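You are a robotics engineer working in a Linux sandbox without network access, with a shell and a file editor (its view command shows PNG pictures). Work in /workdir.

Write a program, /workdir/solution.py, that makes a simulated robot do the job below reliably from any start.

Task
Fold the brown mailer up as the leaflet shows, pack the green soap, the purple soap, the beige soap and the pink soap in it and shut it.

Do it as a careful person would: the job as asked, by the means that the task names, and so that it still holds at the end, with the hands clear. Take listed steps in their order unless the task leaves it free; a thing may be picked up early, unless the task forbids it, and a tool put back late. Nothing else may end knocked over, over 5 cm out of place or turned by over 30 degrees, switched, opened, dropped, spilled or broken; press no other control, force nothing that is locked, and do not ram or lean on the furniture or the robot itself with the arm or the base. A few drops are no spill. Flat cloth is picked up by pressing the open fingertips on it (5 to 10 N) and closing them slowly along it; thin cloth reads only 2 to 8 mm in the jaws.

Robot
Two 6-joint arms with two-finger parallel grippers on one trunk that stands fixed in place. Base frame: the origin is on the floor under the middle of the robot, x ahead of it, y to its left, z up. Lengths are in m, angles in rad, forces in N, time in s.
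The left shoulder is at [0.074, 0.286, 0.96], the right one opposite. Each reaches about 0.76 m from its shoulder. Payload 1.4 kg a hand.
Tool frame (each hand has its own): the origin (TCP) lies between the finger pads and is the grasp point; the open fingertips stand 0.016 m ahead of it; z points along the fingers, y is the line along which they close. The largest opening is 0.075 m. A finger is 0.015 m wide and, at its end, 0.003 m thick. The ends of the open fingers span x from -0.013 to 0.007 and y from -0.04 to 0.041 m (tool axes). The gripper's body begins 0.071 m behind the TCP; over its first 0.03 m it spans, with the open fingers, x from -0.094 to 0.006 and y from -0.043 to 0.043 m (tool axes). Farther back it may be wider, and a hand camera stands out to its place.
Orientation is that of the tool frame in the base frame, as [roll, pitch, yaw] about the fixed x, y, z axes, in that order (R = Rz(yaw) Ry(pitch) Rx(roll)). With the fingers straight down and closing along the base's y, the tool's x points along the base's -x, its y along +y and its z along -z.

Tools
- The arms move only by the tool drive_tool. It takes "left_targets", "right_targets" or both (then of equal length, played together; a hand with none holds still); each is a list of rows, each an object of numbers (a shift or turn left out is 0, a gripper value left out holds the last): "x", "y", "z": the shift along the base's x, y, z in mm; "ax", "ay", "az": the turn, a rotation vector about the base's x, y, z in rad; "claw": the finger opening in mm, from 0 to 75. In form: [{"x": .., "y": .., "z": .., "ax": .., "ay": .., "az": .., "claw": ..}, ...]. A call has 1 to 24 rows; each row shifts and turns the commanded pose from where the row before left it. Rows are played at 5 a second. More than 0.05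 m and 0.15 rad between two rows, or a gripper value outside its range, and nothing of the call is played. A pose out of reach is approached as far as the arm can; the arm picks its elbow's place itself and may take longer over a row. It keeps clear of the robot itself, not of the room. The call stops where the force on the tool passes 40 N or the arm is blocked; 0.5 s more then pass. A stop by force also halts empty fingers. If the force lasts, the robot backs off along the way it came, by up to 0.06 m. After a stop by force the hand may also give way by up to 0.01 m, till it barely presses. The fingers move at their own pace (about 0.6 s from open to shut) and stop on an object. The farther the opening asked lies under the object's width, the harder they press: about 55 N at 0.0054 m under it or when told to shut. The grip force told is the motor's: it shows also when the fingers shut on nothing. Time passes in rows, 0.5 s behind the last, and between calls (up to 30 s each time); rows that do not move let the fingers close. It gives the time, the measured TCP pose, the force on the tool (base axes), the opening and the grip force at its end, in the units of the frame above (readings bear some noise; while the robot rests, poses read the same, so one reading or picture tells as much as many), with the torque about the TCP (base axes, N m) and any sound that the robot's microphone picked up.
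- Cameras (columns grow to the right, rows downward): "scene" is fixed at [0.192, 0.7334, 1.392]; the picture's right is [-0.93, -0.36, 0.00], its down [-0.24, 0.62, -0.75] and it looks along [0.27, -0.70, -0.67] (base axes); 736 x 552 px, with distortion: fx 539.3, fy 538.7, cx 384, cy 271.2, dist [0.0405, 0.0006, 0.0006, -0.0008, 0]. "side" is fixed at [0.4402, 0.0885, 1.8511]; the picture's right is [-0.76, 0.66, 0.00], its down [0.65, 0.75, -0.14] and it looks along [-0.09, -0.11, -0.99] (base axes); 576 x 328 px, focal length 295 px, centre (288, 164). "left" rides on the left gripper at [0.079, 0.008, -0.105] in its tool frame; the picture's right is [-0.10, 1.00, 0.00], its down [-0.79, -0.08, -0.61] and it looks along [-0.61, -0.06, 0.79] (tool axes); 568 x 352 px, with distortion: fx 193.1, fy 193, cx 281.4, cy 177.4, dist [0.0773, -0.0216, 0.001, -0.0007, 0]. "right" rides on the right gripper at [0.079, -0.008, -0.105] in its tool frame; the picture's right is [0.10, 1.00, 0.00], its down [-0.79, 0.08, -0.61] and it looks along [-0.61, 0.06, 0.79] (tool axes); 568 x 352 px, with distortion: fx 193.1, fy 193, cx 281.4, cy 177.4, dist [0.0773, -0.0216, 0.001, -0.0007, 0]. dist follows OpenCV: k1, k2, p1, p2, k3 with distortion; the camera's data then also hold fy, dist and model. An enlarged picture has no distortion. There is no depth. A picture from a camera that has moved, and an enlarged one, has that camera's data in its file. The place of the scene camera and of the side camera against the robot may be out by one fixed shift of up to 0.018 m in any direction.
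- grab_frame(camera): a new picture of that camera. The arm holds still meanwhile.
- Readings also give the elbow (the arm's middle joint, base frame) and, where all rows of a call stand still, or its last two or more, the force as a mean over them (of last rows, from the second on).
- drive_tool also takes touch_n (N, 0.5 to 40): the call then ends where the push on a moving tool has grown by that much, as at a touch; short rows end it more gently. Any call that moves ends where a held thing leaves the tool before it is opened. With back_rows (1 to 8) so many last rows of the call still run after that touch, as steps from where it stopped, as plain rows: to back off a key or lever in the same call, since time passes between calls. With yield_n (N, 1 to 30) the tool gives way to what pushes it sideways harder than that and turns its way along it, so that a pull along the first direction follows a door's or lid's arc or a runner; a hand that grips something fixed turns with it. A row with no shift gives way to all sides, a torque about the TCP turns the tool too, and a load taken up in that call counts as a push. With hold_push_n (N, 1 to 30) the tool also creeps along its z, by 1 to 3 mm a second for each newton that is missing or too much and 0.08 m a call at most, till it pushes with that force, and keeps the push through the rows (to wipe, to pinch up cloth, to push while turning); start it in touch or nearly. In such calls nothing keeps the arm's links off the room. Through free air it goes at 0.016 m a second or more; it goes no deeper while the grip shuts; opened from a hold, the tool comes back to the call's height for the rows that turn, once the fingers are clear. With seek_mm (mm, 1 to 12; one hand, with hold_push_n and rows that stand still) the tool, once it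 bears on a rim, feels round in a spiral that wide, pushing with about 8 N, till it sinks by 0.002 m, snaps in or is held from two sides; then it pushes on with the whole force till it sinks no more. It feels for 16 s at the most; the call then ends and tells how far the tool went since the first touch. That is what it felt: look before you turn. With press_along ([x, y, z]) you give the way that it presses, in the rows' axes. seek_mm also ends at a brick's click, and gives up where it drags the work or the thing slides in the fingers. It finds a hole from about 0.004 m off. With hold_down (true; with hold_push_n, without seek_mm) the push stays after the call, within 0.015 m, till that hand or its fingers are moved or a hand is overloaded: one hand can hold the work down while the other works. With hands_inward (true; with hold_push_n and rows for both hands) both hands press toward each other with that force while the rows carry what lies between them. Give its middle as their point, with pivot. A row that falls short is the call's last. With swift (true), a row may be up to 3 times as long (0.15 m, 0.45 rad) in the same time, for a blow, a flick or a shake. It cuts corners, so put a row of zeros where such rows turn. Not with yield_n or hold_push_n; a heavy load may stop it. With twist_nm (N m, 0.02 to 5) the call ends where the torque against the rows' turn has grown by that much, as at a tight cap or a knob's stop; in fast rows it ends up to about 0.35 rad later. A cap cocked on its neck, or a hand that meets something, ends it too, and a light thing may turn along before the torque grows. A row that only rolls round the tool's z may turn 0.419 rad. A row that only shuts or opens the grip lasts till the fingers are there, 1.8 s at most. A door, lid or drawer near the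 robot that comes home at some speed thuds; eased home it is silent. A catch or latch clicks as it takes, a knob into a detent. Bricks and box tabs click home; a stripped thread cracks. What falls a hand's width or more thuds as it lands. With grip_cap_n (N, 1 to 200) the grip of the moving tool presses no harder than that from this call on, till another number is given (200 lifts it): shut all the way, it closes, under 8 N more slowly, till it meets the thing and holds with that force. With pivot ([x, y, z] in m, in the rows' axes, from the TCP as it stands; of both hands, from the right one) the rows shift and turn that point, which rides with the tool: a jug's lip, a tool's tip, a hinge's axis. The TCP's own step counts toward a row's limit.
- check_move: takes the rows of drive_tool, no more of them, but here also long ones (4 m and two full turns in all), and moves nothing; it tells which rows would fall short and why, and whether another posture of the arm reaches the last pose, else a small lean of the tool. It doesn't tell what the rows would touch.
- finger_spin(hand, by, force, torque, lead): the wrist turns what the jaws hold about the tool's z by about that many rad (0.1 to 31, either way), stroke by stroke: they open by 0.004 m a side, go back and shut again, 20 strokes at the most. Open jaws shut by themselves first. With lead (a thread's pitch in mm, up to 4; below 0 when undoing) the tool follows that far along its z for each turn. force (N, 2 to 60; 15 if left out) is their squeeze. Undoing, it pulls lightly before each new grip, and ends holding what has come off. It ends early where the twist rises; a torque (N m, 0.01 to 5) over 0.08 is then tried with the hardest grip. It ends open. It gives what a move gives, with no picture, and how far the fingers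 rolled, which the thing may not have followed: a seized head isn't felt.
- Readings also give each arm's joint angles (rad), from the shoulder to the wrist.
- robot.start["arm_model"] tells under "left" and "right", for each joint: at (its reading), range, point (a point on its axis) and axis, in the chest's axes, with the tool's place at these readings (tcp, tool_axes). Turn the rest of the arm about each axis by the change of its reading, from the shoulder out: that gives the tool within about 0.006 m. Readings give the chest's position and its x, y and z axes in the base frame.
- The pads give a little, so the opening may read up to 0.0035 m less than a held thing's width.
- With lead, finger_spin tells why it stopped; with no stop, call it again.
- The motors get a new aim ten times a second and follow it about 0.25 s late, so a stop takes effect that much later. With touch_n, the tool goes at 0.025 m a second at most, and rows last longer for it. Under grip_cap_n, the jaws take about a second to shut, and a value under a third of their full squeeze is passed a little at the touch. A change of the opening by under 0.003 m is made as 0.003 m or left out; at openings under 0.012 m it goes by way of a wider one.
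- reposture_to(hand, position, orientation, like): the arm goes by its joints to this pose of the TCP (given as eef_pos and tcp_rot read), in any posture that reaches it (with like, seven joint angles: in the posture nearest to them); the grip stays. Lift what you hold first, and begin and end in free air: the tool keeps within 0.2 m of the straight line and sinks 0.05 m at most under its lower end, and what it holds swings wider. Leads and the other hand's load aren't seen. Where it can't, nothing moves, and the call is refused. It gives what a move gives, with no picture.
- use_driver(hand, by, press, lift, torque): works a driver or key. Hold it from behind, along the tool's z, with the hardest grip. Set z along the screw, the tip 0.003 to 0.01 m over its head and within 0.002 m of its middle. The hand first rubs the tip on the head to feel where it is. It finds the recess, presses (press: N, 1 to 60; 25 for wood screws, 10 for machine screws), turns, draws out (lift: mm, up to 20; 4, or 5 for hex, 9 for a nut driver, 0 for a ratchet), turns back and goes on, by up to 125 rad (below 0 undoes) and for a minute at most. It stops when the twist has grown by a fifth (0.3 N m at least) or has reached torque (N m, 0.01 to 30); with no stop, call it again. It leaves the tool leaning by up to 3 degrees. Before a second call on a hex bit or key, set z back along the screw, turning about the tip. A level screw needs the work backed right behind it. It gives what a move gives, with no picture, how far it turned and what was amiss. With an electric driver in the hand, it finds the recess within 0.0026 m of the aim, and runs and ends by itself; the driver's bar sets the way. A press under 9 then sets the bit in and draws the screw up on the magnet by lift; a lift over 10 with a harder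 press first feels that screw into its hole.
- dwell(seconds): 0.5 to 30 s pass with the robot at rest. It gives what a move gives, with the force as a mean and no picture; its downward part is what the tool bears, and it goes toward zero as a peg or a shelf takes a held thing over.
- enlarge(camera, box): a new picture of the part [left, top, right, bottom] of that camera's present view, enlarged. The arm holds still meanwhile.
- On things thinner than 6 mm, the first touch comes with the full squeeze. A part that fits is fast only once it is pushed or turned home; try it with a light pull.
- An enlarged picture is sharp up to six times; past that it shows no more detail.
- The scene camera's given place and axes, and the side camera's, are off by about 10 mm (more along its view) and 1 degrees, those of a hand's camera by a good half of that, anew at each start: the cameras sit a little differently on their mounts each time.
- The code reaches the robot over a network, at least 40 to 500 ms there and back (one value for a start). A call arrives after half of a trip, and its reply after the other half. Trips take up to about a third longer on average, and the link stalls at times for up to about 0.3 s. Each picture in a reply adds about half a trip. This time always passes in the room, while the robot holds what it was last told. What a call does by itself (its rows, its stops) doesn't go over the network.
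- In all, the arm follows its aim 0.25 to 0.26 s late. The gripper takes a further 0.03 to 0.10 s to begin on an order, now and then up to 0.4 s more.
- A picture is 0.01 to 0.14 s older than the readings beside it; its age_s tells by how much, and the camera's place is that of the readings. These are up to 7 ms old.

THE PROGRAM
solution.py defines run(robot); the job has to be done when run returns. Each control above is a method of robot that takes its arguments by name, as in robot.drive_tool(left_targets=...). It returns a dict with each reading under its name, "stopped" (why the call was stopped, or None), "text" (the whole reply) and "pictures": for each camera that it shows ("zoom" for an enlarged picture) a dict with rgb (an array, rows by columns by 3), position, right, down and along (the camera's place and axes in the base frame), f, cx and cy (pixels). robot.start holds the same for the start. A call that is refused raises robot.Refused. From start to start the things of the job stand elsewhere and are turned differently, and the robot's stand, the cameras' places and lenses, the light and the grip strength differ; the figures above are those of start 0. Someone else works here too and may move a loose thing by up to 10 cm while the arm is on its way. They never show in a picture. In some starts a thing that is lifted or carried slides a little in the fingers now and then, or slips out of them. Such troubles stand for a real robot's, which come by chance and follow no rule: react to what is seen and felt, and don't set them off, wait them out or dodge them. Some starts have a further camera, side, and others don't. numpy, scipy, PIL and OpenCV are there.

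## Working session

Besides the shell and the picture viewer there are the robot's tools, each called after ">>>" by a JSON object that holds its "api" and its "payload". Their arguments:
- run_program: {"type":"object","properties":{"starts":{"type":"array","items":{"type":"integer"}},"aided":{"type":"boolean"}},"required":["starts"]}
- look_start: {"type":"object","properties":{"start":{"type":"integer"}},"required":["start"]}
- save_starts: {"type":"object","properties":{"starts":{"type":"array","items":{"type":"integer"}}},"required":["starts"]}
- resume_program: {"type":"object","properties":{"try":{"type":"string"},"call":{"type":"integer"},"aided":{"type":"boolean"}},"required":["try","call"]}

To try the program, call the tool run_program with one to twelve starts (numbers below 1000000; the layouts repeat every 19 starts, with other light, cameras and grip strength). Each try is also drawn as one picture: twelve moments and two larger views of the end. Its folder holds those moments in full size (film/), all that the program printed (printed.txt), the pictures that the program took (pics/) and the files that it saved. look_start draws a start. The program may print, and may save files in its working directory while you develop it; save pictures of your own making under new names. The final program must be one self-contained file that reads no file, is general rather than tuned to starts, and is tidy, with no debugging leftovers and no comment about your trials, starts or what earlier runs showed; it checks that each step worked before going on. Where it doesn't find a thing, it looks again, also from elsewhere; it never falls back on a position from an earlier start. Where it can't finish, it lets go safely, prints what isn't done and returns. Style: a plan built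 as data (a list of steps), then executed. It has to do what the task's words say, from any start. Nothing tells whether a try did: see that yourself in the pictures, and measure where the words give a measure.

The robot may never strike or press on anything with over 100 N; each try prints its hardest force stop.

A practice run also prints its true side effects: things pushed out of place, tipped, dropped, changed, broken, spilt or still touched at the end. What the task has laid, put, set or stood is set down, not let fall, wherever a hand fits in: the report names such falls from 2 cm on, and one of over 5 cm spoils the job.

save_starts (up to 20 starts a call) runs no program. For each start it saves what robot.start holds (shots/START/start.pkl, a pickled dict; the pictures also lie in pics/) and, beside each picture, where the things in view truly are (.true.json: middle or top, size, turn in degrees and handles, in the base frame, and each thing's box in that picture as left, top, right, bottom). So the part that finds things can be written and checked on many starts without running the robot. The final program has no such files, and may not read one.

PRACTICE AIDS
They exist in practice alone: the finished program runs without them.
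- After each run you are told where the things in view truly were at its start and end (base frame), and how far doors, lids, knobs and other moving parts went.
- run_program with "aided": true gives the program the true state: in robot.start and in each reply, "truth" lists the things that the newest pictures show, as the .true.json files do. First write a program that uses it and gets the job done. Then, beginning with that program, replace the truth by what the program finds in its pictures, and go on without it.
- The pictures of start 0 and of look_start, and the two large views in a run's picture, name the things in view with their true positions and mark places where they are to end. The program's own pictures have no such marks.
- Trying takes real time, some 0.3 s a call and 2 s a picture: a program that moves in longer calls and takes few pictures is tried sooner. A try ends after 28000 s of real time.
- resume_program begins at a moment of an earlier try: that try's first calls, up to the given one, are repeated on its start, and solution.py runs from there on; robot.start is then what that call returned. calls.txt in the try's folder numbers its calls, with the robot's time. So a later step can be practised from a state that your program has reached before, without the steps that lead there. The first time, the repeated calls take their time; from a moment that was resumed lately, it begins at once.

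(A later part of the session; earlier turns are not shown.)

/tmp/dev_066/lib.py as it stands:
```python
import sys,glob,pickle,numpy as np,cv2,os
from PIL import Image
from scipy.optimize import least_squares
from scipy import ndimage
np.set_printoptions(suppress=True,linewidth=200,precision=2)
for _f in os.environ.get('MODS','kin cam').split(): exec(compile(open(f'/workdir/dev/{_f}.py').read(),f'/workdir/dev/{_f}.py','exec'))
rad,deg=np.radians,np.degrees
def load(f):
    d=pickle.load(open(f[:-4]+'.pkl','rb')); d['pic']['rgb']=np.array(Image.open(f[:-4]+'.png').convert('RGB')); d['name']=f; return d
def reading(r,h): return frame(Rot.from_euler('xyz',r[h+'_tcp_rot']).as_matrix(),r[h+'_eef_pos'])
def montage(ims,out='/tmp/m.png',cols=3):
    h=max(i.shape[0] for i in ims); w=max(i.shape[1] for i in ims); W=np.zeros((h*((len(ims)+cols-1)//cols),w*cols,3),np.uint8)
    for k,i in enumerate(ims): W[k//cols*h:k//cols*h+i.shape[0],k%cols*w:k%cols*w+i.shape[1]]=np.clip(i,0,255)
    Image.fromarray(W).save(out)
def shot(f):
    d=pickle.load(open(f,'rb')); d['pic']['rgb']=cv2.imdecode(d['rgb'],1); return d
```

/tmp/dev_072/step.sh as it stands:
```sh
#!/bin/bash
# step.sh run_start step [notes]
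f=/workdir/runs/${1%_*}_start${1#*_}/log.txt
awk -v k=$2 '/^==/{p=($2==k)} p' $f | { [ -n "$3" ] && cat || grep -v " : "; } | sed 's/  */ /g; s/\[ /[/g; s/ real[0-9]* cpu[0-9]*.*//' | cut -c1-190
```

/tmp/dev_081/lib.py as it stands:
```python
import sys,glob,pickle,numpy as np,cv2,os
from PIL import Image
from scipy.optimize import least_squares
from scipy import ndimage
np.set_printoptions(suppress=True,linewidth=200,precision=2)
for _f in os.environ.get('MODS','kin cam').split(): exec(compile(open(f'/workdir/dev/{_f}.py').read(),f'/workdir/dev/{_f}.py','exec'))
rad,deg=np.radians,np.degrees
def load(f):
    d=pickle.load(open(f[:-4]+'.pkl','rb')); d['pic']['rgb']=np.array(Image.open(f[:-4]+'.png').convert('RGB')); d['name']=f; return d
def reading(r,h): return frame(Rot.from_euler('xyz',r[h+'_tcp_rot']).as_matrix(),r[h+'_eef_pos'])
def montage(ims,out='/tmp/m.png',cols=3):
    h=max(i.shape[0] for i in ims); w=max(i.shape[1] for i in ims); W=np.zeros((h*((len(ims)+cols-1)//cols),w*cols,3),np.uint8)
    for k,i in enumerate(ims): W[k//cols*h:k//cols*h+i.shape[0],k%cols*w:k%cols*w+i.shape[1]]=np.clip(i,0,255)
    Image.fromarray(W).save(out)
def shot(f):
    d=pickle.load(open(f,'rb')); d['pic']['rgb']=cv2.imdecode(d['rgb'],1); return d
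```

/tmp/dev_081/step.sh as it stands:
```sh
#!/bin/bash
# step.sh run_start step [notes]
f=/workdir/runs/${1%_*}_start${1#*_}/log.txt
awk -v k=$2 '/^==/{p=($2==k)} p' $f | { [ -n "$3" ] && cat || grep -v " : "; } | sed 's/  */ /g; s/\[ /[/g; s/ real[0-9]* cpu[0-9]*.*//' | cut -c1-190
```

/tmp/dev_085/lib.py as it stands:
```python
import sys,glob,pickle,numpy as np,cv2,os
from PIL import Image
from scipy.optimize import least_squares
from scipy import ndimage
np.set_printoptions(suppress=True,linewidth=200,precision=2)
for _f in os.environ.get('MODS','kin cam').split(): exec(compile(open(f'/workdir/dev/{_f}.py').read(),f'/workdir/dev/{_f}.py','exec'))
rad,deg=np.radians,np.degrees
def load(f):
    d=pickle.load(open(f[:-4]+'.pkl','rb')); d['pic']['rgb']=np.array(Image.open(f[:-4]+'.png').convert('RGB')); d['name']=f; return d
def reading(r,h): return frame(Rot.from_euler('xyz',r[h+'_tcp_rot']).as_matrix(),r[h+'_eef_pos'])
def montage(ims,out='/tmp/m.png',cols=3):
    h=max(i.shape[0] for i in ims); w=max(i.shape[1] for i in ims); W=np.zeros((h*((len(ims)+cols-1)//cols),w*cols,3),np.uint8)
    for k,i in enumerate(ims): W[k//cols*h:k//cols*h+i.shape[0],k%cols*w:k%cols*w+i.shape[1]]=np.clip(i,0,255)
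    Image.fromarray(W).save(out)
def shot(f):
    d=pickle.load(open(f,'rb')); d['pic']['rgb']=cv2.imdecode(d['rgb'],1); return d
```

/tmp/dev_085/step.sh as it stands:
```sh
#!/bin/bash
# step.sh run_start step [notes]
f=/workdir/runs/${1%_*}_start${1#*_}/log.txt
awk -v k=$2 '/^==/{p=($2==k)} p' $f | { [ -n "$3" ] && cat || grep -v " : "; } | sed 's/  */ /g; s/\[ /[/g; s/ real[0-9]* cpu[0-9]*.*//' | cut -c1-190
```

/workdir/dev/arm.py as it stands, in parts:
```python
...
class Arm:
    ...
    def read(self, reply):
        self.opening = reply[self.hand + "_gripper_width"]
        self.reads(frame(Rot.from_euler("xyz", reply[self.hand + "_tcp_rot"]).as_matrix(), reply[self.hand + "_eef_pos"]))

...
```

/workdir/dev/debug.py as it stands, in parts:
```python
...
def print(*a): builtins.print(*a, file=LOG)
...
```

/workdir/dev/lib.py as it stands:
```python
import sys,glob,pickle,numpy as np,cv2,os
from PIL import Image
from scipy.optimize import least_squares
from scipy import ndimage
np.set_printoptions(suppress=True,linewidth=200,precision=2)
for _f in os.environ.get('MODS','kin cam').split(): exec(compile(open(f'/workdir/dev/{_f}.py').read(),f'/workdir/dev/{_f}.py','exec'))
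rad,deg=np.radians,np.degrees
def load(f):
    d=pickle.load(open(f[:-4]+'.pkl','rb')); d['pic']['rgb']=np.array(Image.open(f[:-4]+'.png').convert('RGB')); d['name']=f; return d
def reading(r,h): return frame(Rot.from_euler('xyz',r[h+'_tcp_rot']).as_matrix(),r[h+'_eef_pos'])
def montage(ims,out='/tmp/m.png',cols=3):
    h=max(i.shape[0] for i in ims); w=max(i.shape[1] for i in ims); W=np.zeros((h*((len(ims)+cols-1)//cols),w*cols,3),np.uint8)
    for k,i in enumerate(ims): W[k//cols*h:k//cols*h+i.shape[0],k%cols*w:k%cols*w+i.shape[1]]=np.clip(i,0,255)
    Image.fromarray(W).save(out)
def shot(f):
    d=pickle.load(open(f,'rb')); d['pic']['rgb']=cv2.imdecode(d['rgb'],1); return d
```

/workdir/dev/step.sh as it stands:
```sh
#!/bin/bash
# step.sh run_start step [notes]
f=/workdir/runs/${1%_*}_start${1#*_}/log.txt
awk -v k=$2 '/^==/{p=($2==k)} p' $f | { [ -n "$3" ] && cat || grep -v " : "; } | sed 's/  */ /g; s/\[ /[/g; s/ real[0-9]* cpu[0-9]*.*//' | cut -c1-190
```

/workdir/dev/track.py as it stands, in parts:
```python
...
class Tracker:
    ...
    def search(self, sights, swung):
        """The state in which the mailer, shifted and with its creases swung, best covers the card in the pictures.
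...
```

```bash
cd /workdir; dev/step.sh 089_51 10 1; dev/step.sh 089_51 11 1 | head -40;  dev/step.sh 089_52 10 1 | tail -24
```

```text
== 10 s15 c562 t1011
 c562 carry at[429 196 -92] r s3.0 z[-3 3 -9] x[10 1 -2] 
 c565 look r 0.85 d1.3
 c575 . carried miss[-1.2 -3. -1.5] tip[108.9 -54.6 25.9] w1.9 g55 F[-1 1 -1] M(437,154,1,-82,1)
 c583 survey 0.91 d0.9
 c583 ironing at[429 153 -82] r s1.5 z[-5 3 -8] x[-9 -3 4] | hold l s1.5 z[0 0 -10] x[0 -10 0]
 c586 look l 0.96 d0.9
 c591 : miss[-2.3 -2.5 -3.1] lead[0. 0. 0.]
 c592 : miss[-1.7 -2.1 -2.9] lead[1.4 1.5 0. ]
 c593 : miss[-0.9 -2. -2.7] lead[2.4 2.8 0. ]
 c594 : miss[-0.2 -1.2 -1.6] lead[2.9 4. 0. ]
 c595 : miss[1.1 1.9 -2.2] lead[3.1 4.7 0. ]
 c596 : miss[1.1 1.8 -1.6] lead[2.4 3.6 0. ]
 c596 . twisted tip[-84. 30. 31.2] w1.6 g55 F[1 2 -11] bw=90(88) lbe=88(90) M(435,158,0,-83,0)
 c599 survey 0.94 d7.1
 c601 look r 0.90 d3.1
 c604 : miss[-0.1 -0.3 3.3] lead[0. 0. 0.]
 c604 . iron [-0.3 -0.4 -0. ] tip[168.2 4.9 68.7] w0.0 g39 F[-3 3 -3] row=53(48) rwtT=60(1) riw=13(0)
 c605 : miss[1.2 0.3 1. ] lead[0.1 0.2 -2. ]
 c605 . iron [-0.4 -0.4 -0. ] tip[133.2 5.2 80.7] w0.0 g38 F[-3 1 0] row=53(65)
 c606 : miss[0.1 -0.6 -0.6] lead[-0.6 0. -2.6]
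 c606 . iron [-0.4 -0.5 -0. ] tip[109.1 4. 87.2] w0.0 g39 F[-3 1 1] row=53(79)
 c607 : miss[-1.6 2.1 6.1] lead[-0.7 0.4 -2.2]
 c607 . iron [-0.4 -0.5 -0. ] tip[81.5 6.7 91.3] w0.0 g38 F[-4 2 -2] rbe=87(90) row=53(90) rwtT=60(8) riw=13(7)
 c608 : miss[2.9 1. 1.7] lead[0.2 -0.9 -5.9]
 c608 . iron [-0.5 -0.5 -0. ] tip[65. 5.6 80.9] w0.0 g38 F[-6 3 -3] rwtT=60(27) riw=13(13)
 c609 : miss[0.8 0.9 -1.8] lead[-1.5 -1.5 -7. ]
 c609 . iron [-0.5 -0.5 -0. ] tip[51.8 5.5 67.4] w0.0 g38 F[-6 2 -4] rfe=92(100) rwtT=60(61)
 c610 : miss[-8.1 -2.1 3.6] lead[-2. -2. -5.9]
 c610 . iron [-0.5 -0.5 -0. ] tip[43.1 2.4 58.8] w0.0 g39 F[-2 2 -5] rwtT=60(56) riw=13(36)
 c611 . press [-0.4 3. -12. ] tip[43.9 2.3 57.7] w0.0 g39 F[0 0 -12]
 c612 . press [-0.5 4. -17. ] tip[43.9 1.2 56.1] w0.0 g39 F[0 0 -17]
 c613 . press [-0.6 5. -21. ] tip[41.4 0.2 57.4] w0.0 g39 F[0 0 -20]
 c614 . ironed tip[40.2 -0.4 56.7] w0.0 g38 F[0 0 -20] rwtT=60(62) riw=13(30)
 c624 survey 0.89 d4.0 fw=77 bw=47 rbe=87(86) rwtT=44(35) riw=9(18) lbe=89(87) M(439,156,0,-83,0)
== 11 s16 c624 t1127
 c624 rolling at[431 155 -83] r s2.9 z[-5 6 -6] x[-4 -8 -5] | hold l s2.0 z[0 2 -10] x[0 -10 -2]
 c627 look l 0.89 d0.9
 c632 : miss[-1.3 -2.8 -2.9] lead[0. 0. 0.]
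 c633 : miss[-0.6 -2.9 -3. ] lead[0.8 1.7 0. ]
 c634 : miss[-0.2 -2.2 -3.4] lead[1.1 3.4 0. ]
 c635 : miss[-0.2 -1.8 -3.4] lead[1.2 4.7 0. ]
 c636 : miss[1. 2.1 -3. ] lead[1.3 5.8 0. ]
 c637 : miss[0.9 1.7 -3.1] lead[0.7 4.6 0. ]
 c637 . twisted tip[-83.6 33.9 30.7] w1.6 g55 F[-1 0 -8] bw=90(88)
 c640 survey 0.96 d2.1 row=51
 c642 look r 0.80 d0.4
 c645 : miss[1.7 -0.8 -0.6] lead[0. 0. 0.]
 c645 . roll [-0.2 -0.2 -0. ] tip[151.3 6.4 46.6] w50.5 g0 F[-6 6 -6] rfe=93(90) rwtT=48(35) riw=56(18)
 c646 : miss[-6.3 -0.7 7.3] lead[-1. 0.5 0. ]
 c646 . roll [-0.2 -0.2 -0. ] tip[104.7 6.4 60.8] w47.5 g0 F[-7 6 -8] row=52(77)
 c647 : miss[-1.6 2.1 3.4] lead[2.8 0.9 -4.4]
 c647 . roll [-0.2 -0. -0. ] tip[73.2 9.3 60.9] w44.6 g1 F[-9 6 -8] rbe=88(91) rfe=93(94) row=52(90) rwtT=48(42) riw=56(21) M(442,158,0,-83,0)
 c648 : miss[-3.8 3.5 4.9] lead[3.8 -0.4 -6.4]
 c648 . roll [-0.1 0.5 -0. ] tip[70.5 10.7 52.4] w35.9 g2 F[-3 3 -7] rfe=93(97) rwtT=48(60) riw=56(32) lbe=89(90)
 c649 : miss[-6. 5.7 2.5] lead[6. -2.5 -9.4]
 c649 . roll [-0.1 0.5 -0. ] tip[67.5 13.1 40.3] w35.9 g1 F[1 -2 -2] rwtT=48(54) riw=56(69)
 c650 : miss[-4.3 6.2 5.7] lead[9.6 -5.9 -10.9]
 c650 . roll [-0.1 0.5 -0. ] tip[70.7 13.6 33.5] w30.5 g1 F[-1 3 -7] rfe=93(93) rwtT=48(49) riw=56(89)
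 !! c651 stopped: stopped in row 4 (right hand): the held thing left the tool; the commanded pose is now the measured one
 [('l', array([457.3, 243.5, 774.2]), [-0.5, 1.4, 3.4]), ('r', array([459.3, 85.6, 770.6]), [-1.0, -0.9, 2.2])]
 c655 : miss[-3.5 5.5 5.7] lead[12.2 -9.6 -12. ]
 c655 . roll [0.2 0.5 -0. ] tip[74. 12.9 18.6] w23.2 g1 F[0 2 -8] rfe=93(89) riw=56(111)
 !! c656 stopped: stopped in row 5 (right hand): the held thing left the tool; the commanded pose is now the measured one
 [('l', array([457.1, 240.9, 774. ]), [-0.3, 3.0, -0.1]), ('r', array([450.5, 76.1, 760.4]), [1.2, -1.6, 0.0])]
 c661 . squeezed tip[83.8 7.8 20.6] w7.3 g34 F[1 -3 5] rwtT=48(56) riw=56(123) M(439,158,2,-85,1)
 c663 . eased tip[88.3 7.3 16.1] w16.2 g1 F[4 -2 0]
 c664 . dragged tip[88.8 6.5 11.2] w16.5 g2 F[3 0 -3]
 c668 survey 0.80 d0.2 fw=77(82) rfe=90 row=90 rwtT=84 riw=96
 c670 survey 0.93 d7.8 row=48
 c678 survey 0.88 d1.7 fw=83 bw=48 rbe=86(86) rwtT=36(34) riw=91(70) lbe=88(87)
== 11 s17 c678 t1216
 c678 rolling at[433 157 -86] r s2.3 z[-5 6 -6] x[-4 -8 -5] | hold l s1.2 z[0 3 -10] x[0 -10 -3]
 c681 look l 0.84 d1.2
 c687 : miss[-0.9 0.7 -0.2] lead[0. 0. 0.]
 c581 : miss[0.4 0.3 1. ] lead[1.7 2.4 0. ]
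 c581 . twisted tip[-85.3 28.5 33.8] w1.8 g51 F[1 3 -13] bw=90(90) lbe=87(89)
 c584 survey 0.83 d0.2
 c586 survey 0.89 d3.3
 c588 look r 0.91 d1.4
 c591 : miss[2.6 1.2 3.3] lead[0. 0. 0.]
 c591 . iron [0.4 -0.3 0. ] tip[172.4 7.9 67.3] w0.0 g40 F[-2 2 -4] row=53(47) rwtT=60(-0) riw=13(-0)
 c592 : miss[-1. -2.8 -1.5] lead[-1.5 -0.7 -2. ]
 c592 . iron [0.4 -0.3 0. ] tip[132. 3.7 77.8] w0.0 g40 F[-2 1 0] row=53(64)
 c593 : miss[-2.4 -1.4 -0.1] lead[-1. 1. -1.1]
 c593 . iron [0.4 -0.3 0. ] tip[106.4 4.9 87.8] w0.0 g40 F[-2 1 1] row=53(80)
 c594 : miss[-1.3 1. 2.2] lead[0.5 1.8 -1. ]
 c594 . iron [0.5 -0.3 0. ] tip[81.5 7.3 87.5] w0.0 g40 F[-3 2 -2] row=53(90) rwtT=60(8) riw=13(7)
 c595 : miss[3.6 2.5 -0.6] lead[1.3 1.2 -2.3]
 c595 . iron [0.5 -0.4 0. ] tip[65.5 8.9 78.8] w0.0 g40 F[-4 2 -3] rbe=89(90) rwtT=60(30) riw=13(13)
 c596 : miss[4.4 2.6 -1.6] lead[-0.9 -0.3 -2. ]
 c596 . iron [0.5 -0.4 0. ] tip[55.3 8.9 67.7] w0.0 g39 F[-5 3 -4] rfe=80(90) rwtT=60(60)
 c597 : miss[-8.2 0.7 3.1] lead[-3.5 -1.8 -1. ]
 c597 . iron [0.6 -0.4 0. ] tip[42.8 7.1 58.4] w0.0 g40 F[-2 2 -5] rwtT=60(67) riw=13(27)
 c598 . press [-0.9 2.9 -12. ] tip[42.7 6.6 57.3] w0.0 g39 F[2 -3 -9] rwtT=60(71) riw=13(24)
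 c599 . press [-1.2 3.8 -17. ] tip[42.1 7.2 57.1] w0.0 g39 F[2 -4 -14] rwtT=60(78) riw=13(17)
 c600 . press [-1.5 4.8 -21. ] tip[43.3 6.4 56.3] w0.0 g39 F[1 -4 -18] rwtT=60(85) riw=13(11)
 c601 . ironed tip[42.9 6.3 55.9] w0.0 g39 F[1 -4 -18] rwtT=60(88)
 c611 survey 0.91 d3.3 bw=46 rbe=89(88) rfe=81(82) row=51(51) rwtT=52(51) riw=11(11) lbe=88(86) M(421,128,0,-72,0)
```

```bash
cd /workdir; sed -n 1,75p dev/body.py
```

```text
# ---------------------------------------------------------------- the room that an arm takes up

GRID_START, GRID_END, CELL = np.array([-140, 0, -250]), np.array([160, 120, 62]), 2
PAD_Z, PAD_THICKNESS = np.array([-48, -12, 19]), np.array([22.5, 7.45, 1.97])
BALL = np.array([[x, y, z] for x in (-1, 0, 1) for y in (-1, 0, 1) for z in (-1, 0, 1) if x or y or z], float)
LINK_RADII = np.repeat([72, 57], [6, 3]) * MM


class Shape:
    """The hand at one opening (mm), as a grid of distances and as points on its skin."""

    def __init__(self, opening):
        x, y, z = np.ogrid[tuple(slice(a, b, CELL) for a, b in zip(GRID_START, GRID_END))]
        half, deep = opening / 2, (x >= -94) & (x <= 6)
        solid = ((x <= 6) & (x >= -5 - 0.92 * (16 - z)) & (z <= 16) & (z >= -56) & (y >= half - 1)
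                 & (y <= half + np.interp(z, PAD_Z, PAD_THICKNESS)))
        solid |= deep & (z >= -80) & (z <= -48) & (y <= half + 33)
        solid |= deep & (z >= -94) & (z <= -70) & (y <= 44)
        solid |= (np.hypot(x + 44, y) <= 30) & (z <= -90) & (z >= -200)
        solid |= (x >= -94) & (x <= 80) & (np.hypot(y, z + 116) <= 18)
        solid |= np.hypot(np.hypot(x - 87, y - 6), z + 120) <= 26
        gap = np.minimum(ndimage.distance_transform_edt(~solid) * CELL, 40) * MM
        wanted = np.clip(np.hypot(np.hypot(x, y - half), z - 16), 20, 80) * 0.1 * MM
        self.gap, self.share = gap.astype(np.float16), (gap / wanted).astype(np.float16)
        self.share[gap >= 40 * MM] = 5
        cells = np.argwhere(solid & ~ndimage.binary_erosion(solid))
        skin = (cells * CELL + GRID_START) * MM
        skin = np.vstack([skin, skin * [1, -1, 1]])
        self.skin = thinned(skin, 10 * MM)
        self.hull = thinned(skin[ConvexHull(skin).vertices], 4 * MM)
        self.hull_wanted = wanted[tuple(self.cells(self.hull).T)]
        self.behind_tips = self.hull[:, 2] < 0

    @staticmethod
    def cells(points):
        p = points * np.float32(1 / MM / CELL)
        p[..., 1] = np.abs(p[..., 1])
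        return np.clip(p + np.float32(0.5 - GRID_START / CELL), 0, (GRID_END - GRID_START) // CELL - 1).astype(np.int16)


@functools.cache
def shape_at(opening):
    return Shape(opening)


def shape(opening):
    return shape_at(4 * round(opening / MM / 4))


def thinned(points, cell):
    return points[np.unique(np.round(points / cell), axis=0, return_index=True)[1]]


def link_balls(hand, q):
    """The middles of balls that cover the arm from its elbow to its wrist."""
    _, p, ways = chain(hand, q)
    elbow, wrist, last = p[..., 2, :], p[..., 3, :], p[..., 4, :]
    along = [elbow + t * (wrist - elbow) for t in np.linspace(0, 1, 6)]
    motor = [wrist + t * (last - wrist) + ahead * ways[..., 4, :] for t, ahead in ((0.3, 0.04), (0.8, 0.06), (1, 0))]
    return np.stack(along + motor, -2)


def trunk_gap(p):
    bar = np.hypot(np.maximum(p[..., 0] - 0.15, 0), np.maximum(p[..., 2] - 0.855, 0))
    column = np.hypot(p[..., 0] - 0.06, np.abs(p[..., 1]) - 0.3) - 0.065
    return np.minimum(np.minimum(bar, column), p[..., 0] - 0.06)


def clearance(arm, poses, opening, cloud, working=True, floor=TABLE):
    """How clear the arm is of the cloud, the table and the trunk at each pose: in m or, for a working hand,
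    as a multiple of a margin that dwindles toward the fingertips."""
    hand = shape(opening)
    grid, wanted, margin = (hand.share, hand.hull_wanted, 8 * MM) if working else (hand.gap, 1, 1)
```

```bash
cd /workdir; cat dev/hist.py; cat > /tmp/fw.py <<'E'
import pickle,glob,re,sys
for d in sorted(glob.glob('runs/089_start*')):
    log=open(d+'/log.txt').read().splitlines()
    marks={}
    for l in log:
        m=re.match(r'== (\d+) s\d+ c(\d+)',l)
        if m: marks.setdefault(int(m[1]),[]).append(int(m[2]))
    def truth(c,names):
        out={}
        for f in sorted(glob.glob(d+'/c0*_*.pkl')+glob.glob(d+'/c1*_*.pkl')):
            k=int(re.search(r'c(\d+)_',f.split('/')[-1])[1])
            if c-25<=k<=c:
                for t in pickle.load(open(f,'rb'))['truth'] or []:
                    if 'now' in t: out[t['name'][13:]]=t['now']
        return [round(out.get(n,-1)) for n in names]
    row=[d[-2:], 'fw after 2', truth(marks[3][0],['front wall']),'pre-iron fw,rfe,lfe',truth(marks[10][-1],['front wall','right front ear','left front ear']),'post',truth(marks[11][0],['front wall','right wall top','right inner wall'])]
    if 13 in marks: row+=['L',truth(marks[13][0],['front wall','left wall top','left inner wall'])]
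    print(*row)
E
python3 /tmp/fw.py
```

```text
# hist.py run start crease [c0 c1]: true angle at pictures, with the estimate held just before
import sys,os; sys.path.insert(0,'/workdir/dev'); os.environ.setdefault('MODS','kin cam blank')
from lib import *
run,name=sys.argv[1],sys.argv[3]; c0,c1=map(int,sys.argv[4:6]) if len(sys.argv)>4 else (0,9999)
for s in sys.argv[2].split(','):
    o=f'S{s}:'; last=None
    for f in sorted(glob.glob(f'/workdir/runs/{run}_start{s}/c*.pkl')):
        c=int(f.split('/')[-1][1:5])
        if not c0<=c<=c1: continue
        d=pickle.load(open(f,'rb')); t=[x['now'] for x in d['truth'] or [] if x['name']=='brown mailer '+name.replace('wing','lid wing')]
        if not t: continue
        e=d['state']['tracker']['state'][37+BLANK.index[name]]/DEG
        if last is None or abs(t[0]-last[1])>1.5 or abs(e-last[0])>1.5: o+=f' c{c}:{e:.0f}({t[0]:.0f})'; last=e,t[0]
    print(o)
38 fw after 2 [59] pre-iron fw,rfe,lfe [-1, -1, 90] post [83, 54, 6] L [89, 53, 2]
40 fw after 2 [85] pre-iron fw,rfe,lfe [-1, -1, 86] post [83, 56, 3] L [89, 53, 2]
43 fw after 2 [-1] pre-iron fw,rfe,lfe [-1, -1, -1] post [83, 53, 2] L [-1, 52, 2]
44 fw after 2 [87] pre-iron fw,rfe,lfe [-1, -1, 88] post [87, 55, 2] L [89, 54, 2]Traceback (most recent call last):
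  File "/tmp/fw.py", line 16, in <module>
    row=[d[-2:], 'fw after 2', truth(marks[3][0],['front wall']),'pre-iron fw,rfe,lfe',truth(marks[10][-1],['front wall','right front ear','left front ear']),'post',truth(marks[11][0],['front wall','right wall top','right inner wall'])]
                                     ~~~~~^^^
KeyError: 3
```

```bash
cd /workdir; python3 dev/hist.py 089 51,52,53,38,40,43,44,45,46,56,58,60 "front wall" 130 900 | cut -c1-260
```

```text
S51: c155:89(88) c341:86(85) c383:85(83) c398:71(71) c475:73(73) c627:77(76) c668:77(82) c681:83(82)
S52: c130:91(86) c133:86(86) c553:84(83) c652:84(87) c661:90(87) c702:90(89)
S53: c137:24(24) c173:91(88) c177:89(88) c302:85(85) c344:84(83) c428:81(80) c456:81(82) c547:85(84) c584:85(88) c593:90(88) c601:90(89)
S38: c156:88(87) c414:86(85) c433:84(84) c690:85(86) c716:90(88) c750:90(89)
S40: c153:85(85) c483:83(82) c551:86(85) c577:86(88) c586:90(88) c618:90(90)
S43: c140:88(87) c519:83(83) c645:85(85) c709:90(88) c752:90(89)
S44: c134:15(14) c161:21(21) c197:91(57) c200:58(57) c230:91(87) c235:87(87) c389:86(85) c397:86(88) c527:87(87) c636:85(85) c672:85(88) c681:90(88) c713:90(89)
S45: c141:23(10) c145:10(10) c161:29(24) c166:24(24) c204:91(87) c208:88(87) c314:88(89) c356:88(87) c519:86(85) c538:86(84) c543:84(84) c628:84(86) c672:90(87) c680:90(89)
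S46: c143:87(85) c341:87(87) c491:84(83) c547:85(84) c584:85(88) c593:90(88) c601:90(89)
S56: c130:90(89) c267:89(95) c285:89(133) c303:86(89) c349:86(86) c440:85(84) c491:86(86) c587:89(89) c614:90(90) c667:86(86)
S58: c138:88(87) c342:88(89) c433:87(87) c611:90(88) c619:90(90)
S60: c138:87(87) c200:87(82) c205:82(82) c321:83(80) c325:81(80) c373:82(82) c405:80(79) c420:80(81) c456:82(88) c460:86(88) c476:86(83) c481:85(84) c518:85(80) c523:82(80) c551:82(77) c564:82(88) c568:88(88) c652:84(84) c660:84(86) c692:87(86) c806:88(88) c81
```

```bash
cd /workdir; dev/step.sh 089_51 7 | head -60; dev/step.sh 089_51 8 | head -30;  dev/step.sh 089_51 9 | head -30
```

```text
== 7 s11 c380 t705
 c380 bend at[445 230 -71] l s4.1 z[4 2 -9] x[9 0 4] | hold r s2.7 z[-7 1 -7] x[7 1 -7]
 c383 look r 0.91 d1.8 fw=85(83)
folding the left front ear: the fingers missed the card
 c394 survey 0.93 d7.7 fw=71 M(451,238,0,-72,0)
== 7 s12 c394 t728
 c394 carry at[444 236 -72] l s3.0 z[-1 3 -9] x[-10 0 0] 
 c398 look l 0.85 d1.0
 c404 . carried miss[-3.1 -1.1 -0.4] tip[69.6 -99.2 26.9] w1.9 g55 F[0 -2 2] bw=38(33) M(449,157,0,-102,0)
 c412 survey 0.89 d1.3 bw=36 lid=-5(-2) lfe=-12(-12)
 c412 bend at[441 156 -102] l s4.0 z[5 2 -8] x[8 -1 5] | hold r s2.9 z[-4 3 -9] x[9 1 -3]
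 c415 look r 0.86 d0.6
 c423 look l 0.95 d4.7 M(452,154,0,-102,0)
 c428 . set miss[0.2 0.5 -0.3] tip[-116.7 -83.6 25.3] w0.0 g39 F[0 -1 1]
 c440 . bent holder[-0.2 -0. -0. ] tip[-60.4 -45.1 36.5] w0.0 g39 F[2 1 -3] lfe=84(149)
 c454 survey 0.94 d2.3 lfe=88(88)
== 8 s13 c454 t832
 c454 carry at[445 153 -102] l s3.1 z[1 3 -9] x[10 0 1] 
 c456 look l 0.79 d0.6
 c465 . carried miss[-1.1 2.6 -0.4] tip[-55.6 -98.9 27. ] w1.9 g55 F[4 3 -11] bw=35(33) M(431,198,0,-92,0)
 c472 survey 0.94 d2.0
 c472 bend at[424 197 -92] r s0.8 z[-6 6 -5] x[8 5 -3] | hold l s2.9 z[0 3 -10] x[-10 0 0]
 c475 look l 0.89 d1.1
 c484 look r 0.79 d1.5 fw=73(74)
 c501 . set miss[1.9 5.3 6.6] tip[128.2 -41.7 12.8] w0.0 g42 F[2 -3 5] row=0(32) M(436,190,3,-91,2)
 c506 . bent holder[5.1 -5. 0. ] tip[99.9 -27.8 43.5] w0.0 g42 F[1 -1 2] fw=73(71) row=51(88) M(437,193,2,-92,1)
 c521 survey 0.91 d7.0 row=49(49)
== 9 s14 c521 t941
 c521 bend at[427 191 -93] l s2.6 z[3 8 -5] x[9 -4 0] | hold r s3.0 z[-2 3 -9] x[10 1 -2]
 c524 look r 0.83 d1.0
 c532 look l 0.92 d3.6 M(435,190,0,-93,0)
 c543 . set miss[-6.6 -8.1 1.9] tip[-121.7 -48.8 14.6] w0.0 g42 F[2 1 0] low=1(38) M(438,197,2,-93,1)
 c548 . bent holder[2.3 8.2 0. ] tip[-103.5 -34.1 44.1] w0.0 g42 F[4 6 -2] low=51(88)
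 c562 survey 0.91 d13.2 low=50(50)
```

```bash
cd /workdir; grep -B4 -A2 "missed the card" runs/089_start*/log.txt | sed 's/runs.089_start//; s/.log.txt//; s/  */ /g' | cut -c1-170; sed -n 383,390p runs/089_start51/calls.txt | cut -c1-250
```

```text
51- c380 survey 0.92 d3.7 rfe=90(90) M(453,232,0,-71,0)
51-== 7 s11 c380 t705 real1442 cpu31 folding the left front ear
51- c380 bend at[445 230 -71] l s4.1 z[ 4 2 -9] x[9 0 4] | hold r s2.7 z[-7 1 -7] x[ 7 1 -7]
51- c383 look r 0.91 d1.8 fw=85(83)
51:folding the left front ear: the fingers missed the card
51- c394 survey 0.93 d7.7 fw=71 M(451,238,0,-72,0)
51-== 7 s12 c394 t728 real1469 cpu32 folding the left front ear
--
56- c243 survey 0.96 d3.1 lbe=86(85)
56-== 5 s8 c243 t479 real940 cpu26 folding the back wall
56- c243 held_back_wall at[373 188 -90] l s-0.1 z[ 1 -1 -10] x[ 0 -10 1] | hold r s2.9 z[ -3 0 -10] x[10 0 -3]
56- c246 look r 0.94 d1.4
56:folding the back wall: the fingers missed the card
56- c257 survey 0.93 d21.9 M(345,196,0,-92,0)
56-== 5 s9 c257 t508 real980 cpu29 folding the back wall
--
56- c277 : miss[-4.5 1.8 7.4] lead[ 1.2 -10.2 0. ]
56- c278 : miss[-3.9 2.8 12.1] lead[ 3.9 -11.3 0. ]
56- c278 . twisted tip[-88. 47.3 53.2] w1.6 g57 F[ 0 -6 -1] fw=89(102) bw=62(61) M(334,197,8,-90,11)
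56- c285 look l 0.36 d0.0 fw=89(133) bw=34(-15) lid=-0(-3) lbe=85(76) lwg=-0(-3) M(307,182,11,-91,40)
56:folding the back wall: the fingers missed the card
56- c299 survey 0.84 d32.5 fw=86 bw=-0(-6) lbe=70(76) M(308,167,1,-86,5)
56-== 5 s10 c299 t593 real1245 cpu33 folding the back wall
--
60- c432 . carried miss[ 0. -1.7 0.1] tip[-71.8 -24.7 28.6] w2.1 g53 F[ 1 1 -1] M(471,199,0,-24,0)
60- c441 survey 0.96 d0.9
60- c441 bend at[480 197 -24] r s1.4 z[ 0 7 -7] x[-10 0 0] | hold l s1.6 z[ 6 1 -8] x[-8 1 -6]
60- c445 look l 0.88 d1.9
60:folding the right outer wall: the fingers missed the card
60- c457 survey 0.98 d61.3 fw=86(88) M(518,196,0,-11,0)
60-== 8 s12 c457 t910 real1866 cpu41 folding the right outer wall
--
60- c529 . carried miss[ 1.8 -0.1 -0.9] tip[ -58. -122.1 27.6] w2.1 g53 F[-1 -1 -2] M(485,133,1,-20,0)
60- c537 survey 0.97 d0.8 rfe=86(84)
60- c537 bend at[493 133 -20] r s0.8 z[ 0 7 -7] x[-10 0 0] | hold l s1.6 z[ 6 1 -8] x[-8 1 -6]
60- c540 look l 0.91 d1.2
60:folding the right outer wall: the fingers missed the card
60- c552 survey 0.97 d56.5 fw=82(77) rfe=82(84) M(531,133,0,-9,0)
60-== 8 s14 c552 t1107 real2226 cpu48 folding the right outer wall
60- c552 carry at[540 132 -9] r s3.0 z[ 4 1 -9] x[-9 1 -4] 
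60- c554 look r 0.86 d1.7
60:folding the right outer wall: the fingers missed the card
60- c565 survey 0.98 d21.3 fw=88(88) M(552,142,0,-9,0)
60-== 8 s15 c565 t1129 real2256 cpu51 folding the right outer wall
383 712.4 s grab_frame
384 713.6 s drive_tool
385 714.5 s drive_tool
386 716.5 s drive_tool
387 717.5 s drive_tool
388 718.8 s drive_tool
389 719.8 s drive_tool
390 721.4 s drive_tool
```

```bash
cd /workdir; cat dev/redo.py dev/pics.py; ls runs/089_start60 | head -3; ls runs/089_start60/pics | wc -l; sed -n '440,458p' runs/089_start60/calls.txt | tr '\n' ';'
```

```text
exec(open('/workdir/dev/fake.py').read())
def sights(run,cs):
    arms={h:Arm.__new__(Arm) for h in HANDS}; S=[]
    for k in cs:
        d=shot(glob.glob(f'/workdir/runs/{run}/c{k:04d}_*.pkl')[0])
        for h in HANDS:
            arms[h].__dict__.update(copy.deepcopy(d['state']['arms'][h]))
            if arms[h].load: arms[h].load=Load(*arms[h].load)
        S.append(Sight(arms[d['hand']],View(d['pic']),arms[OTHER[d['hand']]]))
    tr=Tracker.__new__(Tracker); tr.arms=arms; tr.__dict__.update(copy.deepcopy(d['state']['tracker'])); tr.adopt(tr.state)
    return tr,S,d
def overlay(tr,s,card=False):
    im=(np.dstack([s.card*255]*3) if card else s.view.rgb).astype(np.uint8).copy(); fr=tr.frames()
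    for i,o in enumerate(BLANK.outline):
        p=apply(fr[i],BLANK.rim[BLANK.rim_owner==i]); uv=s.view.project(p,s.camera()); cv2.polylines(im,[np.int32(uv*16)],True,(255,0,0),1,cv2.LINE_AA,4)
    return im
def redo(run,c,swung=None,n=2):
    tr,S,d=sights(run,range(c-n+1,c+1))
    if n>1 and swung is None: swung=pickle.load(open(f'/workdir/runs/{run}/g{c:04d}.pkl','rb'))
    p0=tr.place*[1e3,1e3,1/DEG]; f0=np.round(tr.folds/DEG).astype(int); ok=tr.update(S,swung)
    print(c,p0,f0,'->',ok,f'{tr.share:.2f}',tr.place*[1e3,1e3,1/DEG],np.round(tr.folds/DEG).astype(int)); return tr,S
import sys,os; sys.path.insert(0,'/workdir/dev')
from lib import *
ims=[]
for c in map(int,sys.argv[2:]):
    d=pickle.load(open(glob.glob(f'/workdir/runs/{sys.argv[1]}/c{c:04d}_*.pkl')[0],'rb')); im=cv2.imdecode(d['rgb'],1); cv2.putText(im,str(c),(4,14),0,0.5,(255,255,0)); ims.append(im)
montage(ims,cols=int(os.environ.get('C',3)))
c0005_left.pkl
c0007_left.pkl
c0009_left.pkl
336
440 873.6 s grab_frame;441 873.9 s grab_frame;442 879.8 s drive_tool;443 885.4 s drive_tool;444 886.9 s drive_tool;445 887.1 s grab_frame;446 888.3 s drive_tool;447 889.4 s drive_tool;448 891.5 s drive_tool;449 893.0 s drive_tool;450 894.2 s drive_tool;451 895.9 s drive_tool;452 901.5 s drive_tool;453 903.8 s drive_tool;454 909.3 s drive_tool;455 910.2 s drive_tool;456 910.4 s grab_frame;457 910.6 s grab_frame;458 917.3 s drive_tool;
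```

```bash
cd /workdir; cat dev/track.py
```

```text
# ---------------------------------------------------------------- finding the cameras, the hands and the mailer

def edge_search(image, uv, normals, reach, blur, hidden=None):
    """Along each normal, within reach pixels: where the image falls most steeply, and by how much."""
    most = np.ceil(np.max(reach)) + 1
    steps = np.arange(-most, most + 0.1, 0.5 if most < 10 else 1)
    grid = uv[:, None] + steps[:, None] * normals[:, None]
    fall = -np.gradient(sample(cv2.GaussianBlur(image, (0, 0), blur), grid), steps, axis=1) * (blur + 0.6)
    away = steps / np.reshape(reach, (-1, 1))
    fall *= np.where(np.abs(away) <= 1, 1 - 0.4 * away ** 2, 0)
    if hidden is not None:
        fall *= sample(hidden, grid) < 0.1
    return peak(fall, steps)


def picture_normals(view, camera, points, tangents, outward):
    """The points' pixels, and there the unit normals of their edges, on the outward side."""
    uv = view.project(points, camera)
    along = view.project(points + tangents * MM, camera) - uv
    normals = unit(along[:, ::-1] * [1, -1])
    return uv, normals * np.sign((normals * (view.project(points + outward * MM, camera) - uv)).sum(1))[:, None]


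def find_mount(nominal, shots):
    """The hand camera's pose in its tool frame, from the fingers' outlines in pictures at several openings."""
    z = np.r_[np.linspace(-36, 10, 24), 15]
    is_tip = np.tile(z > 14, 2)
    side, z = np.repeat([1, -1], len(z)), np.tile(z, 2)
    thickness = np.interp(z, PAD_Z, PAD_THICKNESS) * np.where(is_tip, 0.5, 1)
    mount, spread = nominal, np.array([0.005, 0.005, 0.01, 0.008, 0.008, 0.008])
    for reach in (22, 14, 8, 5, 4, 3, 3):
        seen = []
        for view, opening in shots:
            points = np.column_stack([6 + 0 * z, side * (opening / MM / 2 + thickness), z]) * MM
            slope = (np.interp(z + 1, PAD_Z, PAD_THICKNESS) - thickness) * side
            uv, normals = picture_normals(view, mount, points, np.column_stack([0 * z, slope, 1 + 0 * z]), side[:, None] * EY)
            normals[is_tip] = unit(uv[is_tip] - view.project(points[is_tip] - [0, 0, 2 * MM], mount))
            darkness = -np.minimum(view.rgb.max(2), 2 * np.median(view.rgb[-25:, 200:360].max(2)) + 60)
            offset, strength = edge_search(darkness, uv, normals, np.where(is_tip, 2 * reach, reach), 0.7)
            good = (strength > 6) & (~is_tip | (reach < 10))
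            seen.append((view, points[good], (uv + offset[:, None] * normals)[good], normals[good] * (1 + is_tip[good, None])))

        def misfit(d):
            off = [((view.project(p, nudge(nominal, d)) - uv) * n).sum(1) / (0.12 * reach) for view, p, uv, n in seen]
            return np.concatenate(off + [d / spread])
        begin = np.r_[(inv(nominal) @ mount)[:3, 3], rotvec((inv(nominal) @ mount)[:3, :3])]
        fit = least_squares(misfit, begin, loss="soft_l1" if reach > 6 else "cauchy", x_scale=0.003)
        mount = nudge(nominal, fit.x)
    return mount, np.sum(np.abs(fit.fun[:-6]) < 2.5) / len(z) / len(shots)


def tints(rgb):
    """For each pixel, how warm and how green its colour is, whatever its brightness."""
    sharp, soft = (np.log(cv2.GaussianBlur(rgb, (0, 0), blur) + 8) for blur in (0.7, 1.3))
    return np.dstack([sharp[..., 0] - sharp[..., 2], soft @ np.float32([-0.5, 1, -0.5])])


class Sight:
    """A hand camera's picture, sorted into card, other things, and what the robot itself may hide."""

    def __init__(self, arm, view, other):
        self.arm, self.q, self.view, self.tints = arm, arm.q + arm.give(arm.q, arm.order), view, tints(view.rgb)
        self.brown = view.rgb[..., 0] - view.rgb[..., 2]
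        self.hidden = np.ones_like(self.brown)
        self.hidden[3:-3, 3:-3] = 0
        own = np.vstack([shape(arm.opening).skin, apply(arm.load.held @ frame(rot(-EZ * arm.load.turn)), SOAP_SKIN) if arm.load else NOTHING])
        points = np.vstack([apply(arm.pose(), own[own[:, 2] > -0.095]), arm_cloud(other, other.pose()[None], other.opening)])
        local = apply(inv(self.camera()), points)
        for uv, depth in zip(view.pixels(local), local[:, 2]):
            if depth > 0.02:
                cv2.circle(self.hidden, (round(uv[0]), round(uv[1])), round(2 + 0.008 * view.focal[0] / depth), 1, -1)
        self.card_tint = self.warmest() if arm.card_tint is None else arm.card_tint
        warmer, greener = np.moveaxis(self.tints - np.float32(self.card_tint), -1, 0)
        self.card = np.clip(1.5 + warmer / 0.28, 0, 1) * (np.abs(greener) < 0.11)

    def warmest(self):
        """The tint of the warm patches on the table, before it is known where the card lies."""
        tint, seen = from_above(self, self.tints)
        tint = tint[seen & (np.abs(MAP[..., :2] - (0.45, 0.15)) < (0.25, 0.4)).all(-1)]
        return np.median(tint[tint[:, 0] >= min(np.quantile(tint[:, 0], 0.2) + 0.33, tint[:, 0].max())], 0)

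    def camera(self, errors=None):
        return self.arm.placed(self.q, errors) @ self.arm.mount

    def silhouette(self, frames, scale, camera=None):
        """The part of the picture, at this scale, that the mailer would fill."""
        local = inv(self.camera() if camera is None else camera) @ frames
        T = local[BLANK.rim_owner]
        points = turned(T[:, :3, :3], BLANK.rim) + T[:, :3, 3]
        mask = np.zeros((self.view.size[::-1] * scale).astype(int), np.uint8)
        for face in (-HALF_CARD, HALF_CARD) if scale > 1 else (0,):
            p = points + face * T[:, :3, 2]
            uv = np.round(((self.view.pixels(p) + 0.5) * scale - 0.5) * 16).astype(np.int32)
            for rim, ahead in zip(np.split(uv, BLANK.rim_ends), np.split(p[:, 2] > 0.015, BLANK.rim_ends)):
                if ahead.sum() > 2:
                    cv2.fillPoly(mask, [rim[ahead]], 1, shift=4)
        return mask

    def gains(self, frames):
        """At half the scale, what it speaks for a model that it covers each pixel."""
        _, blobs = cv2.connectedComponents((self.card > 0.5).astype(np.uint8))
        own = np.isin(blobs, blobs[self.silhouette(frames, 1) > 0])
        gain = (self.card * (1 + 0.8 * own) - 1) * (1 - self.hidden)
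        return 4 * cv2.resize(gain.astype(np.float32), None, fx=0.5, fy=0.5, interpolation=cv2.INTER_AREA)


class Tracker:
    """A Kalman filter over the errors of both arms, the mailer's place and its folds, fed with its silhouettes."""

    MAILER, PLACE, FOLDS = slice(2 * ERRORS, None), slice(2 * ERRORS, 2 * ERRORS + 3), slice(2 * ERRORS + 3, None)

    def __init__(self, arms):
        self.arms = arms
        self.state = np.r_[ERROR_MEAN, ERROR_MEAN, np.zeros(3 + len(BLANK.names))]
        self.cov = np.diag(np.r_[ERROR_SPREAD, ERROR_SPREAD, 0.03, 0.03, 0.1, np.zeros(len(BLANK.names))] ** 2)
        self.slots = {hand: np.arange(ERRORS) + i * ERRORS for i, hand in enumerate(HANDS)}
        self.last = {hand: arm.q for hand, arm in arms.items()}
        self.locked = np.zeros(len(BLANK.names), bool)
        self.rivals = []        # other folds that the last job may have left
        self.adopt(self.state)

    def adopt(self, state):
        self.state, self.place, self.folds = state, state[self.PLACE], state[self.FOLDS]
        for hand, arm in self.arms.items():
            arm.errors = state[self.slots[hand][0]:self.slots[hand][-1] + 1]

    def box(self):
        return on_table(*self.place)

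    def frames(self, folds=None):
        return BLANK.frames(self.box(), self.folds if folds is None else folds)

    def doubt(self, slid=0, creases=(), by=8 * DEG):
        """Allow for the mailer having slid and turned, and for these creases having changed."""
        spread = np.zeros(len(self.state))
        spread[self.PLACE] = slid, slid, 10 * slid
        spread[self.FOLDS][list(creases)] = by
        spread[self.FOLDS][self.locked] = 0
        self.cov = self.cov + np.diag(spread ** 2)

    def pin(self, creases, angles):
        """These creases are known to stand at these angles."""
        slots, self.folds[creases] = self.FOLDS.start + np.array(creases), angles
        self.cov[slots], self.cov[:, slots] = 0, 0

    def age(self, arm):
        """What was left over of an arm's error fades as its posture changes."""
        kept = np.exp(-0.05 - norm(arm.q - self.last[arm.hand]) / 0.6)
        slots, self.last[arm.hand] = self.slots[arm.hand][LEFTOVER], arm.q
        self.state[slots] *= kept
        self.cov[slots] *= kept
        self.cov[:, slots] *= kept
        self.cov[slots, slots] += (1 - kept ** 2) * ERROR_SPREAD[LEFTOVER] ** 2

    def search(self, sights, swung):
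        """The state in which the mailer, shifted and with its creases swung, best covers the card in the pictures.
        What is far from what was expected needs the more evidence, the surer that was."""
        expected, spread = self.state[self.MAILER].copy(), np.sqrt(np.abs(np.diag(self.cov)[self.MAILER]))
        spread = np.maximum(spread, np.r_[5 * MM, 5 * MM, np.full(len(spread) - 2, 2 * DEG)])
        seen = [(sight, sight.camera(), sight.gains(self.frames())) for sight in sights]
        wide, loose = ([], []) if swung is None else ([i for i in swung if not self.locked[i]], np.nonzero(~self.locked)[0])

        @functools.cache
        def worth(x):
            if x[3] and not LEAST_TILT < x[3] < x[3 + BACK] + LEAST_TILT:
                return -np.inf
            frames = BLANK.frames(on_table(*x[:3]), np.array(x[3:]))
            covered = sum(gain[sight.silhouette(frames, 0.5, camera) > 0].sum() for sight, camera, gain in seen)
            return covered - 45 * np.log1p(((x - expected) / spread) ** 2).sum()

        def varied(x, i, values):
            return max((x[:i] + (value,) + x[i + 1:] for value in (x[i], *values)), key=worth)

        def polished(x, step, creases=()):
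            for _ in range(4):
                begun = x
                for i in [0, 1, 2, *(3 + crease for crease in creases)]:
                    size = MM if i < 2 else 0.5 * DEG if i == 2 else DEG
                    x = varied(x, i, x[i] + step * size * np.array([-1, 1, -2, 2, -3, 3] if i < 3 else [-1, 1, -2, 2]))
                if x[:3] == begun[:3]:
                    break
            return x
        beam = sorted({polished(polished((*expected[:3], *folds), 16), 6) for folds in (expected[3:], *self.rivals)}, key=worth)
        for _ in wide[:4]:
            swings = {varied(x, 3 + i, np.arange(-36 * ("ear" in BLANK.names[i]), 170, 12) * DEG) for x in beam for i in wide} - set(beam)
            better = {polished(x, 5, wide) for x in sorted(swings, key=worth)[-4:]}
            beam = sorted(better.union(beam), key=worth)[-3:]
        best = np.array(polished(polished(beam[-1], 3, loose), 1.5, loose))
        self.cov = self.cov + np.diag(np.r_[np.zeros(2 * ERRORS), np.minimum(np.abs(best - expected), 3 * spread)] ** 2)
        if not best[3]:
            self.pin([BASE], 0)
        return np.r_[self.state[:2 * ERRORS], best]

    def outline(self, sight):
        """The mailer's outline as the camera should see it: pixels, normals, and how each moves with the state."""
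        arm, view, camera, frames = sight.arm, sight.view, sight.camera(), self.frames()
        own = np.tile(np.nonzero(~BLANK.at_root)[0], 2)
        owner = BLANK.owner[own]
        R = frames[owner, :3, :3]
        points, along = turned(R, BLANK.points[own]) + frames[owner, :3, 3], turned(R, np.cross(BLANK.normals[own], EZ))
        aside = np.cross(along, unit(camera[:3, 3] - points)) * np.repeat([1, -1], len(own) // 2)[:, None]
        broadside, aside = norm(aside), unit(aside)
        faces = R[:, :, 2] * np.sign((R[:, :, 2] * aside).sum(1))[:, None]
        points = points + HALF_CARD * np.where((BLANK.beyond[own] < 0)[:, None], faces, aside)
        uv, normals = picture_normals(view, camera, points, along, aside)
        mask = sight.silhouette(frames, 2).astype(np.float32)
        keep = view.holds(uv) & (sample(sight.hidden, uv) < 0.1) & (broadside > 0.35)
        for beyond in (0.9, 2, 3.5):
            keep &= sample(mask, 2 * (uv + beyond * normals) + 0.5) < 0.5
        points, uv, normals, owner = points[keep], uv[keep], normals[keep], owner[keep]
        slope = np.column_stack([((view.project(points + 1e-5 * e, camera) - uv) * normals).sum(1) / 1e-5 for e in np.eye(3)])
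        lines = np.hstack([slope, np.cross(points, slope)])
        H = np.zeros((len(points), len(self.state)))
        for slot, change in zip(self.slots[arm.hand], np.eye(ERRORS) * 1e-5):
            motion = sight.camera(arm.errors + change) @ inv(camera)
            H[:, slot] = -lines @ np.r_[motion[:3, 3], rotvec(motion[:3, :3])] / 1e-5
        H[:, self.PLACE] = np.column_stack([slope[:, :2], lines @ np.r_[np.cross(self.box()[:3, 3], EZ), EZ]])
        hinges, ways = BLANK.hinges(frames)
        H[:, self.FOLDS] = lines @ np.hstack([np.cross(hinges, ways), ways]).T * BLANK.carries.T[owner]
        return uv, normals, H

    def fit(self, sights, guess):
        """Suit the state to the outlines in the pictures; gives the share of them that is found where it should be."""
        prior, prior_cov = self.state.copy(), self.cov
        self.adopt(guess)
        for most in (20, 12, 8, 5, 3, 3):
            rows = []
            for sight in sights:
                uv, normals, H = self.outline(sight)
                if len(uv):
                    reach = np.minimum(most, 3 + 3 * np.sqrt(np.abs(((H @ prior_cov) * H).sum(1))))
                    image = sight.brown if most < 5 else 20 * sight.card
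                    offset, strength = edge_search(image, uv, normals, reach, 0.7 + most / 30, sight.hidden)
                    inner, outer = (sample(sight.card, uv + (offset + k)[:, None] * normals) for k in (-1.5, 3))
                    rows.append((H, offset, reach, (strength > 2.5) & (inner > 0.3) & (outer < 0.5)))
            if not rows:
                return 0.5
            H, offset, reach, found = map(np.concatenate, zip(*rows))
            wanted, change, noise = offset + H @ (self.state - prior), self.state - prior, 0.2 + reach / 8
            for slack in (3, 2, 1, 1):
                weights = found / (1 + ((wanted - H @ change) / noise / slack) ** 2) ** 2 / (3 * noise) ** 2
                cov = np.linalg.solve(np.eye(len(prior)) + prior_cov @ (H.T * weights) @ H, prior_cov)
                change = cov @ (H.T * weights) @ wanted
            self.adopt(prior + change)
        self.cov = (cov + cov.T) / 2
        return (np.sum(found & (np.abs(wanted - H @ change) < 1.3)) + 5) / (len(found) + 10)

    def gauge(self, sights, ear):
        """A standing ear is mostly seen against other card, and has no outline there; it shows by its dark upper rim."""
        own = (BLANK.owner == ear) & ~BLANK.at_root & (np.abs(BLANK.points[:, 1]) > 0.07)
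        angles, contrast = np.arange(-12, 141, 2) * DEG, 0
        frames = np.array([self.frames(np.where(np.arange(len(self.folds)) == ear, angle, self.folds))[ear] for angle in angles])
        points = apply(frames, BLANK.points[own]).reshape(-1, 3)
        along, outward = (apply(frame(frames[:, :3, :3]), ways).reshape(-1, 3) for ways in (np.cross(BLANK.normals[own], EZ), BLANK.normals[own]))
        for sight in sights:
            light = np.log(cv2.GaussianBlur(sight.view.rgb.mean(2), (0, 0), 0.8) + 8)
            uv, normals = picture_normals(sight.view, sight.camera(), points, along, outward)
            rise = np.clip((sample(light, uv + 2.5 * normals) - sample(light, uv - 0.5 * normals)) / 0.2, -1, 1)
            contrast += (rise * (sample(sight.hidden, uv) < 0.1)).reshape(len(angles), -1).mean(1)
        best = angles[contrast.argmax()]
        if contrast.max() > max(0.75, 1.4 * contrast[np.abs(angles - best) > 15 * DEG].max()):
            self.folds[ear] = best

    def update(self, sights, swung=None, least=0.7):
        """Take in pictures, after these creases may have swung; tells whether the mailer was made out in them."""
        for sight in sights:
            self.age(sight.arm)
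        state, cov = self.state.copy(), self.cov
        self.share = self.fit(sights, self.search(sights, swung))
        if self.share < least:
            self.adopt(state)
            self.cov = cov
            return False
        if self.folds[BASE] <= LEAST_TILT:
            self.pin([BASE], 0)
        for side in SIDES if swung is not None and self.folds[FRONT] > 60 * DEG else ():
            if self.folds[BLANK.index[f"{side} outer wall"]] < 25 * DEG:
                self.gauge(sights, BLANK.index[f"{side} front ear"])
        for sight in sights:
            inside = cv2.erode(sight.silhouette(self.frames(), 1), np.ones((5, 5))) > sight.hidden
            if sight.arm.card_tint is None and inside.sum() > 500:
                sight.arm.card_tint = np.median(sight.tints[inside], 0)
        return True
```

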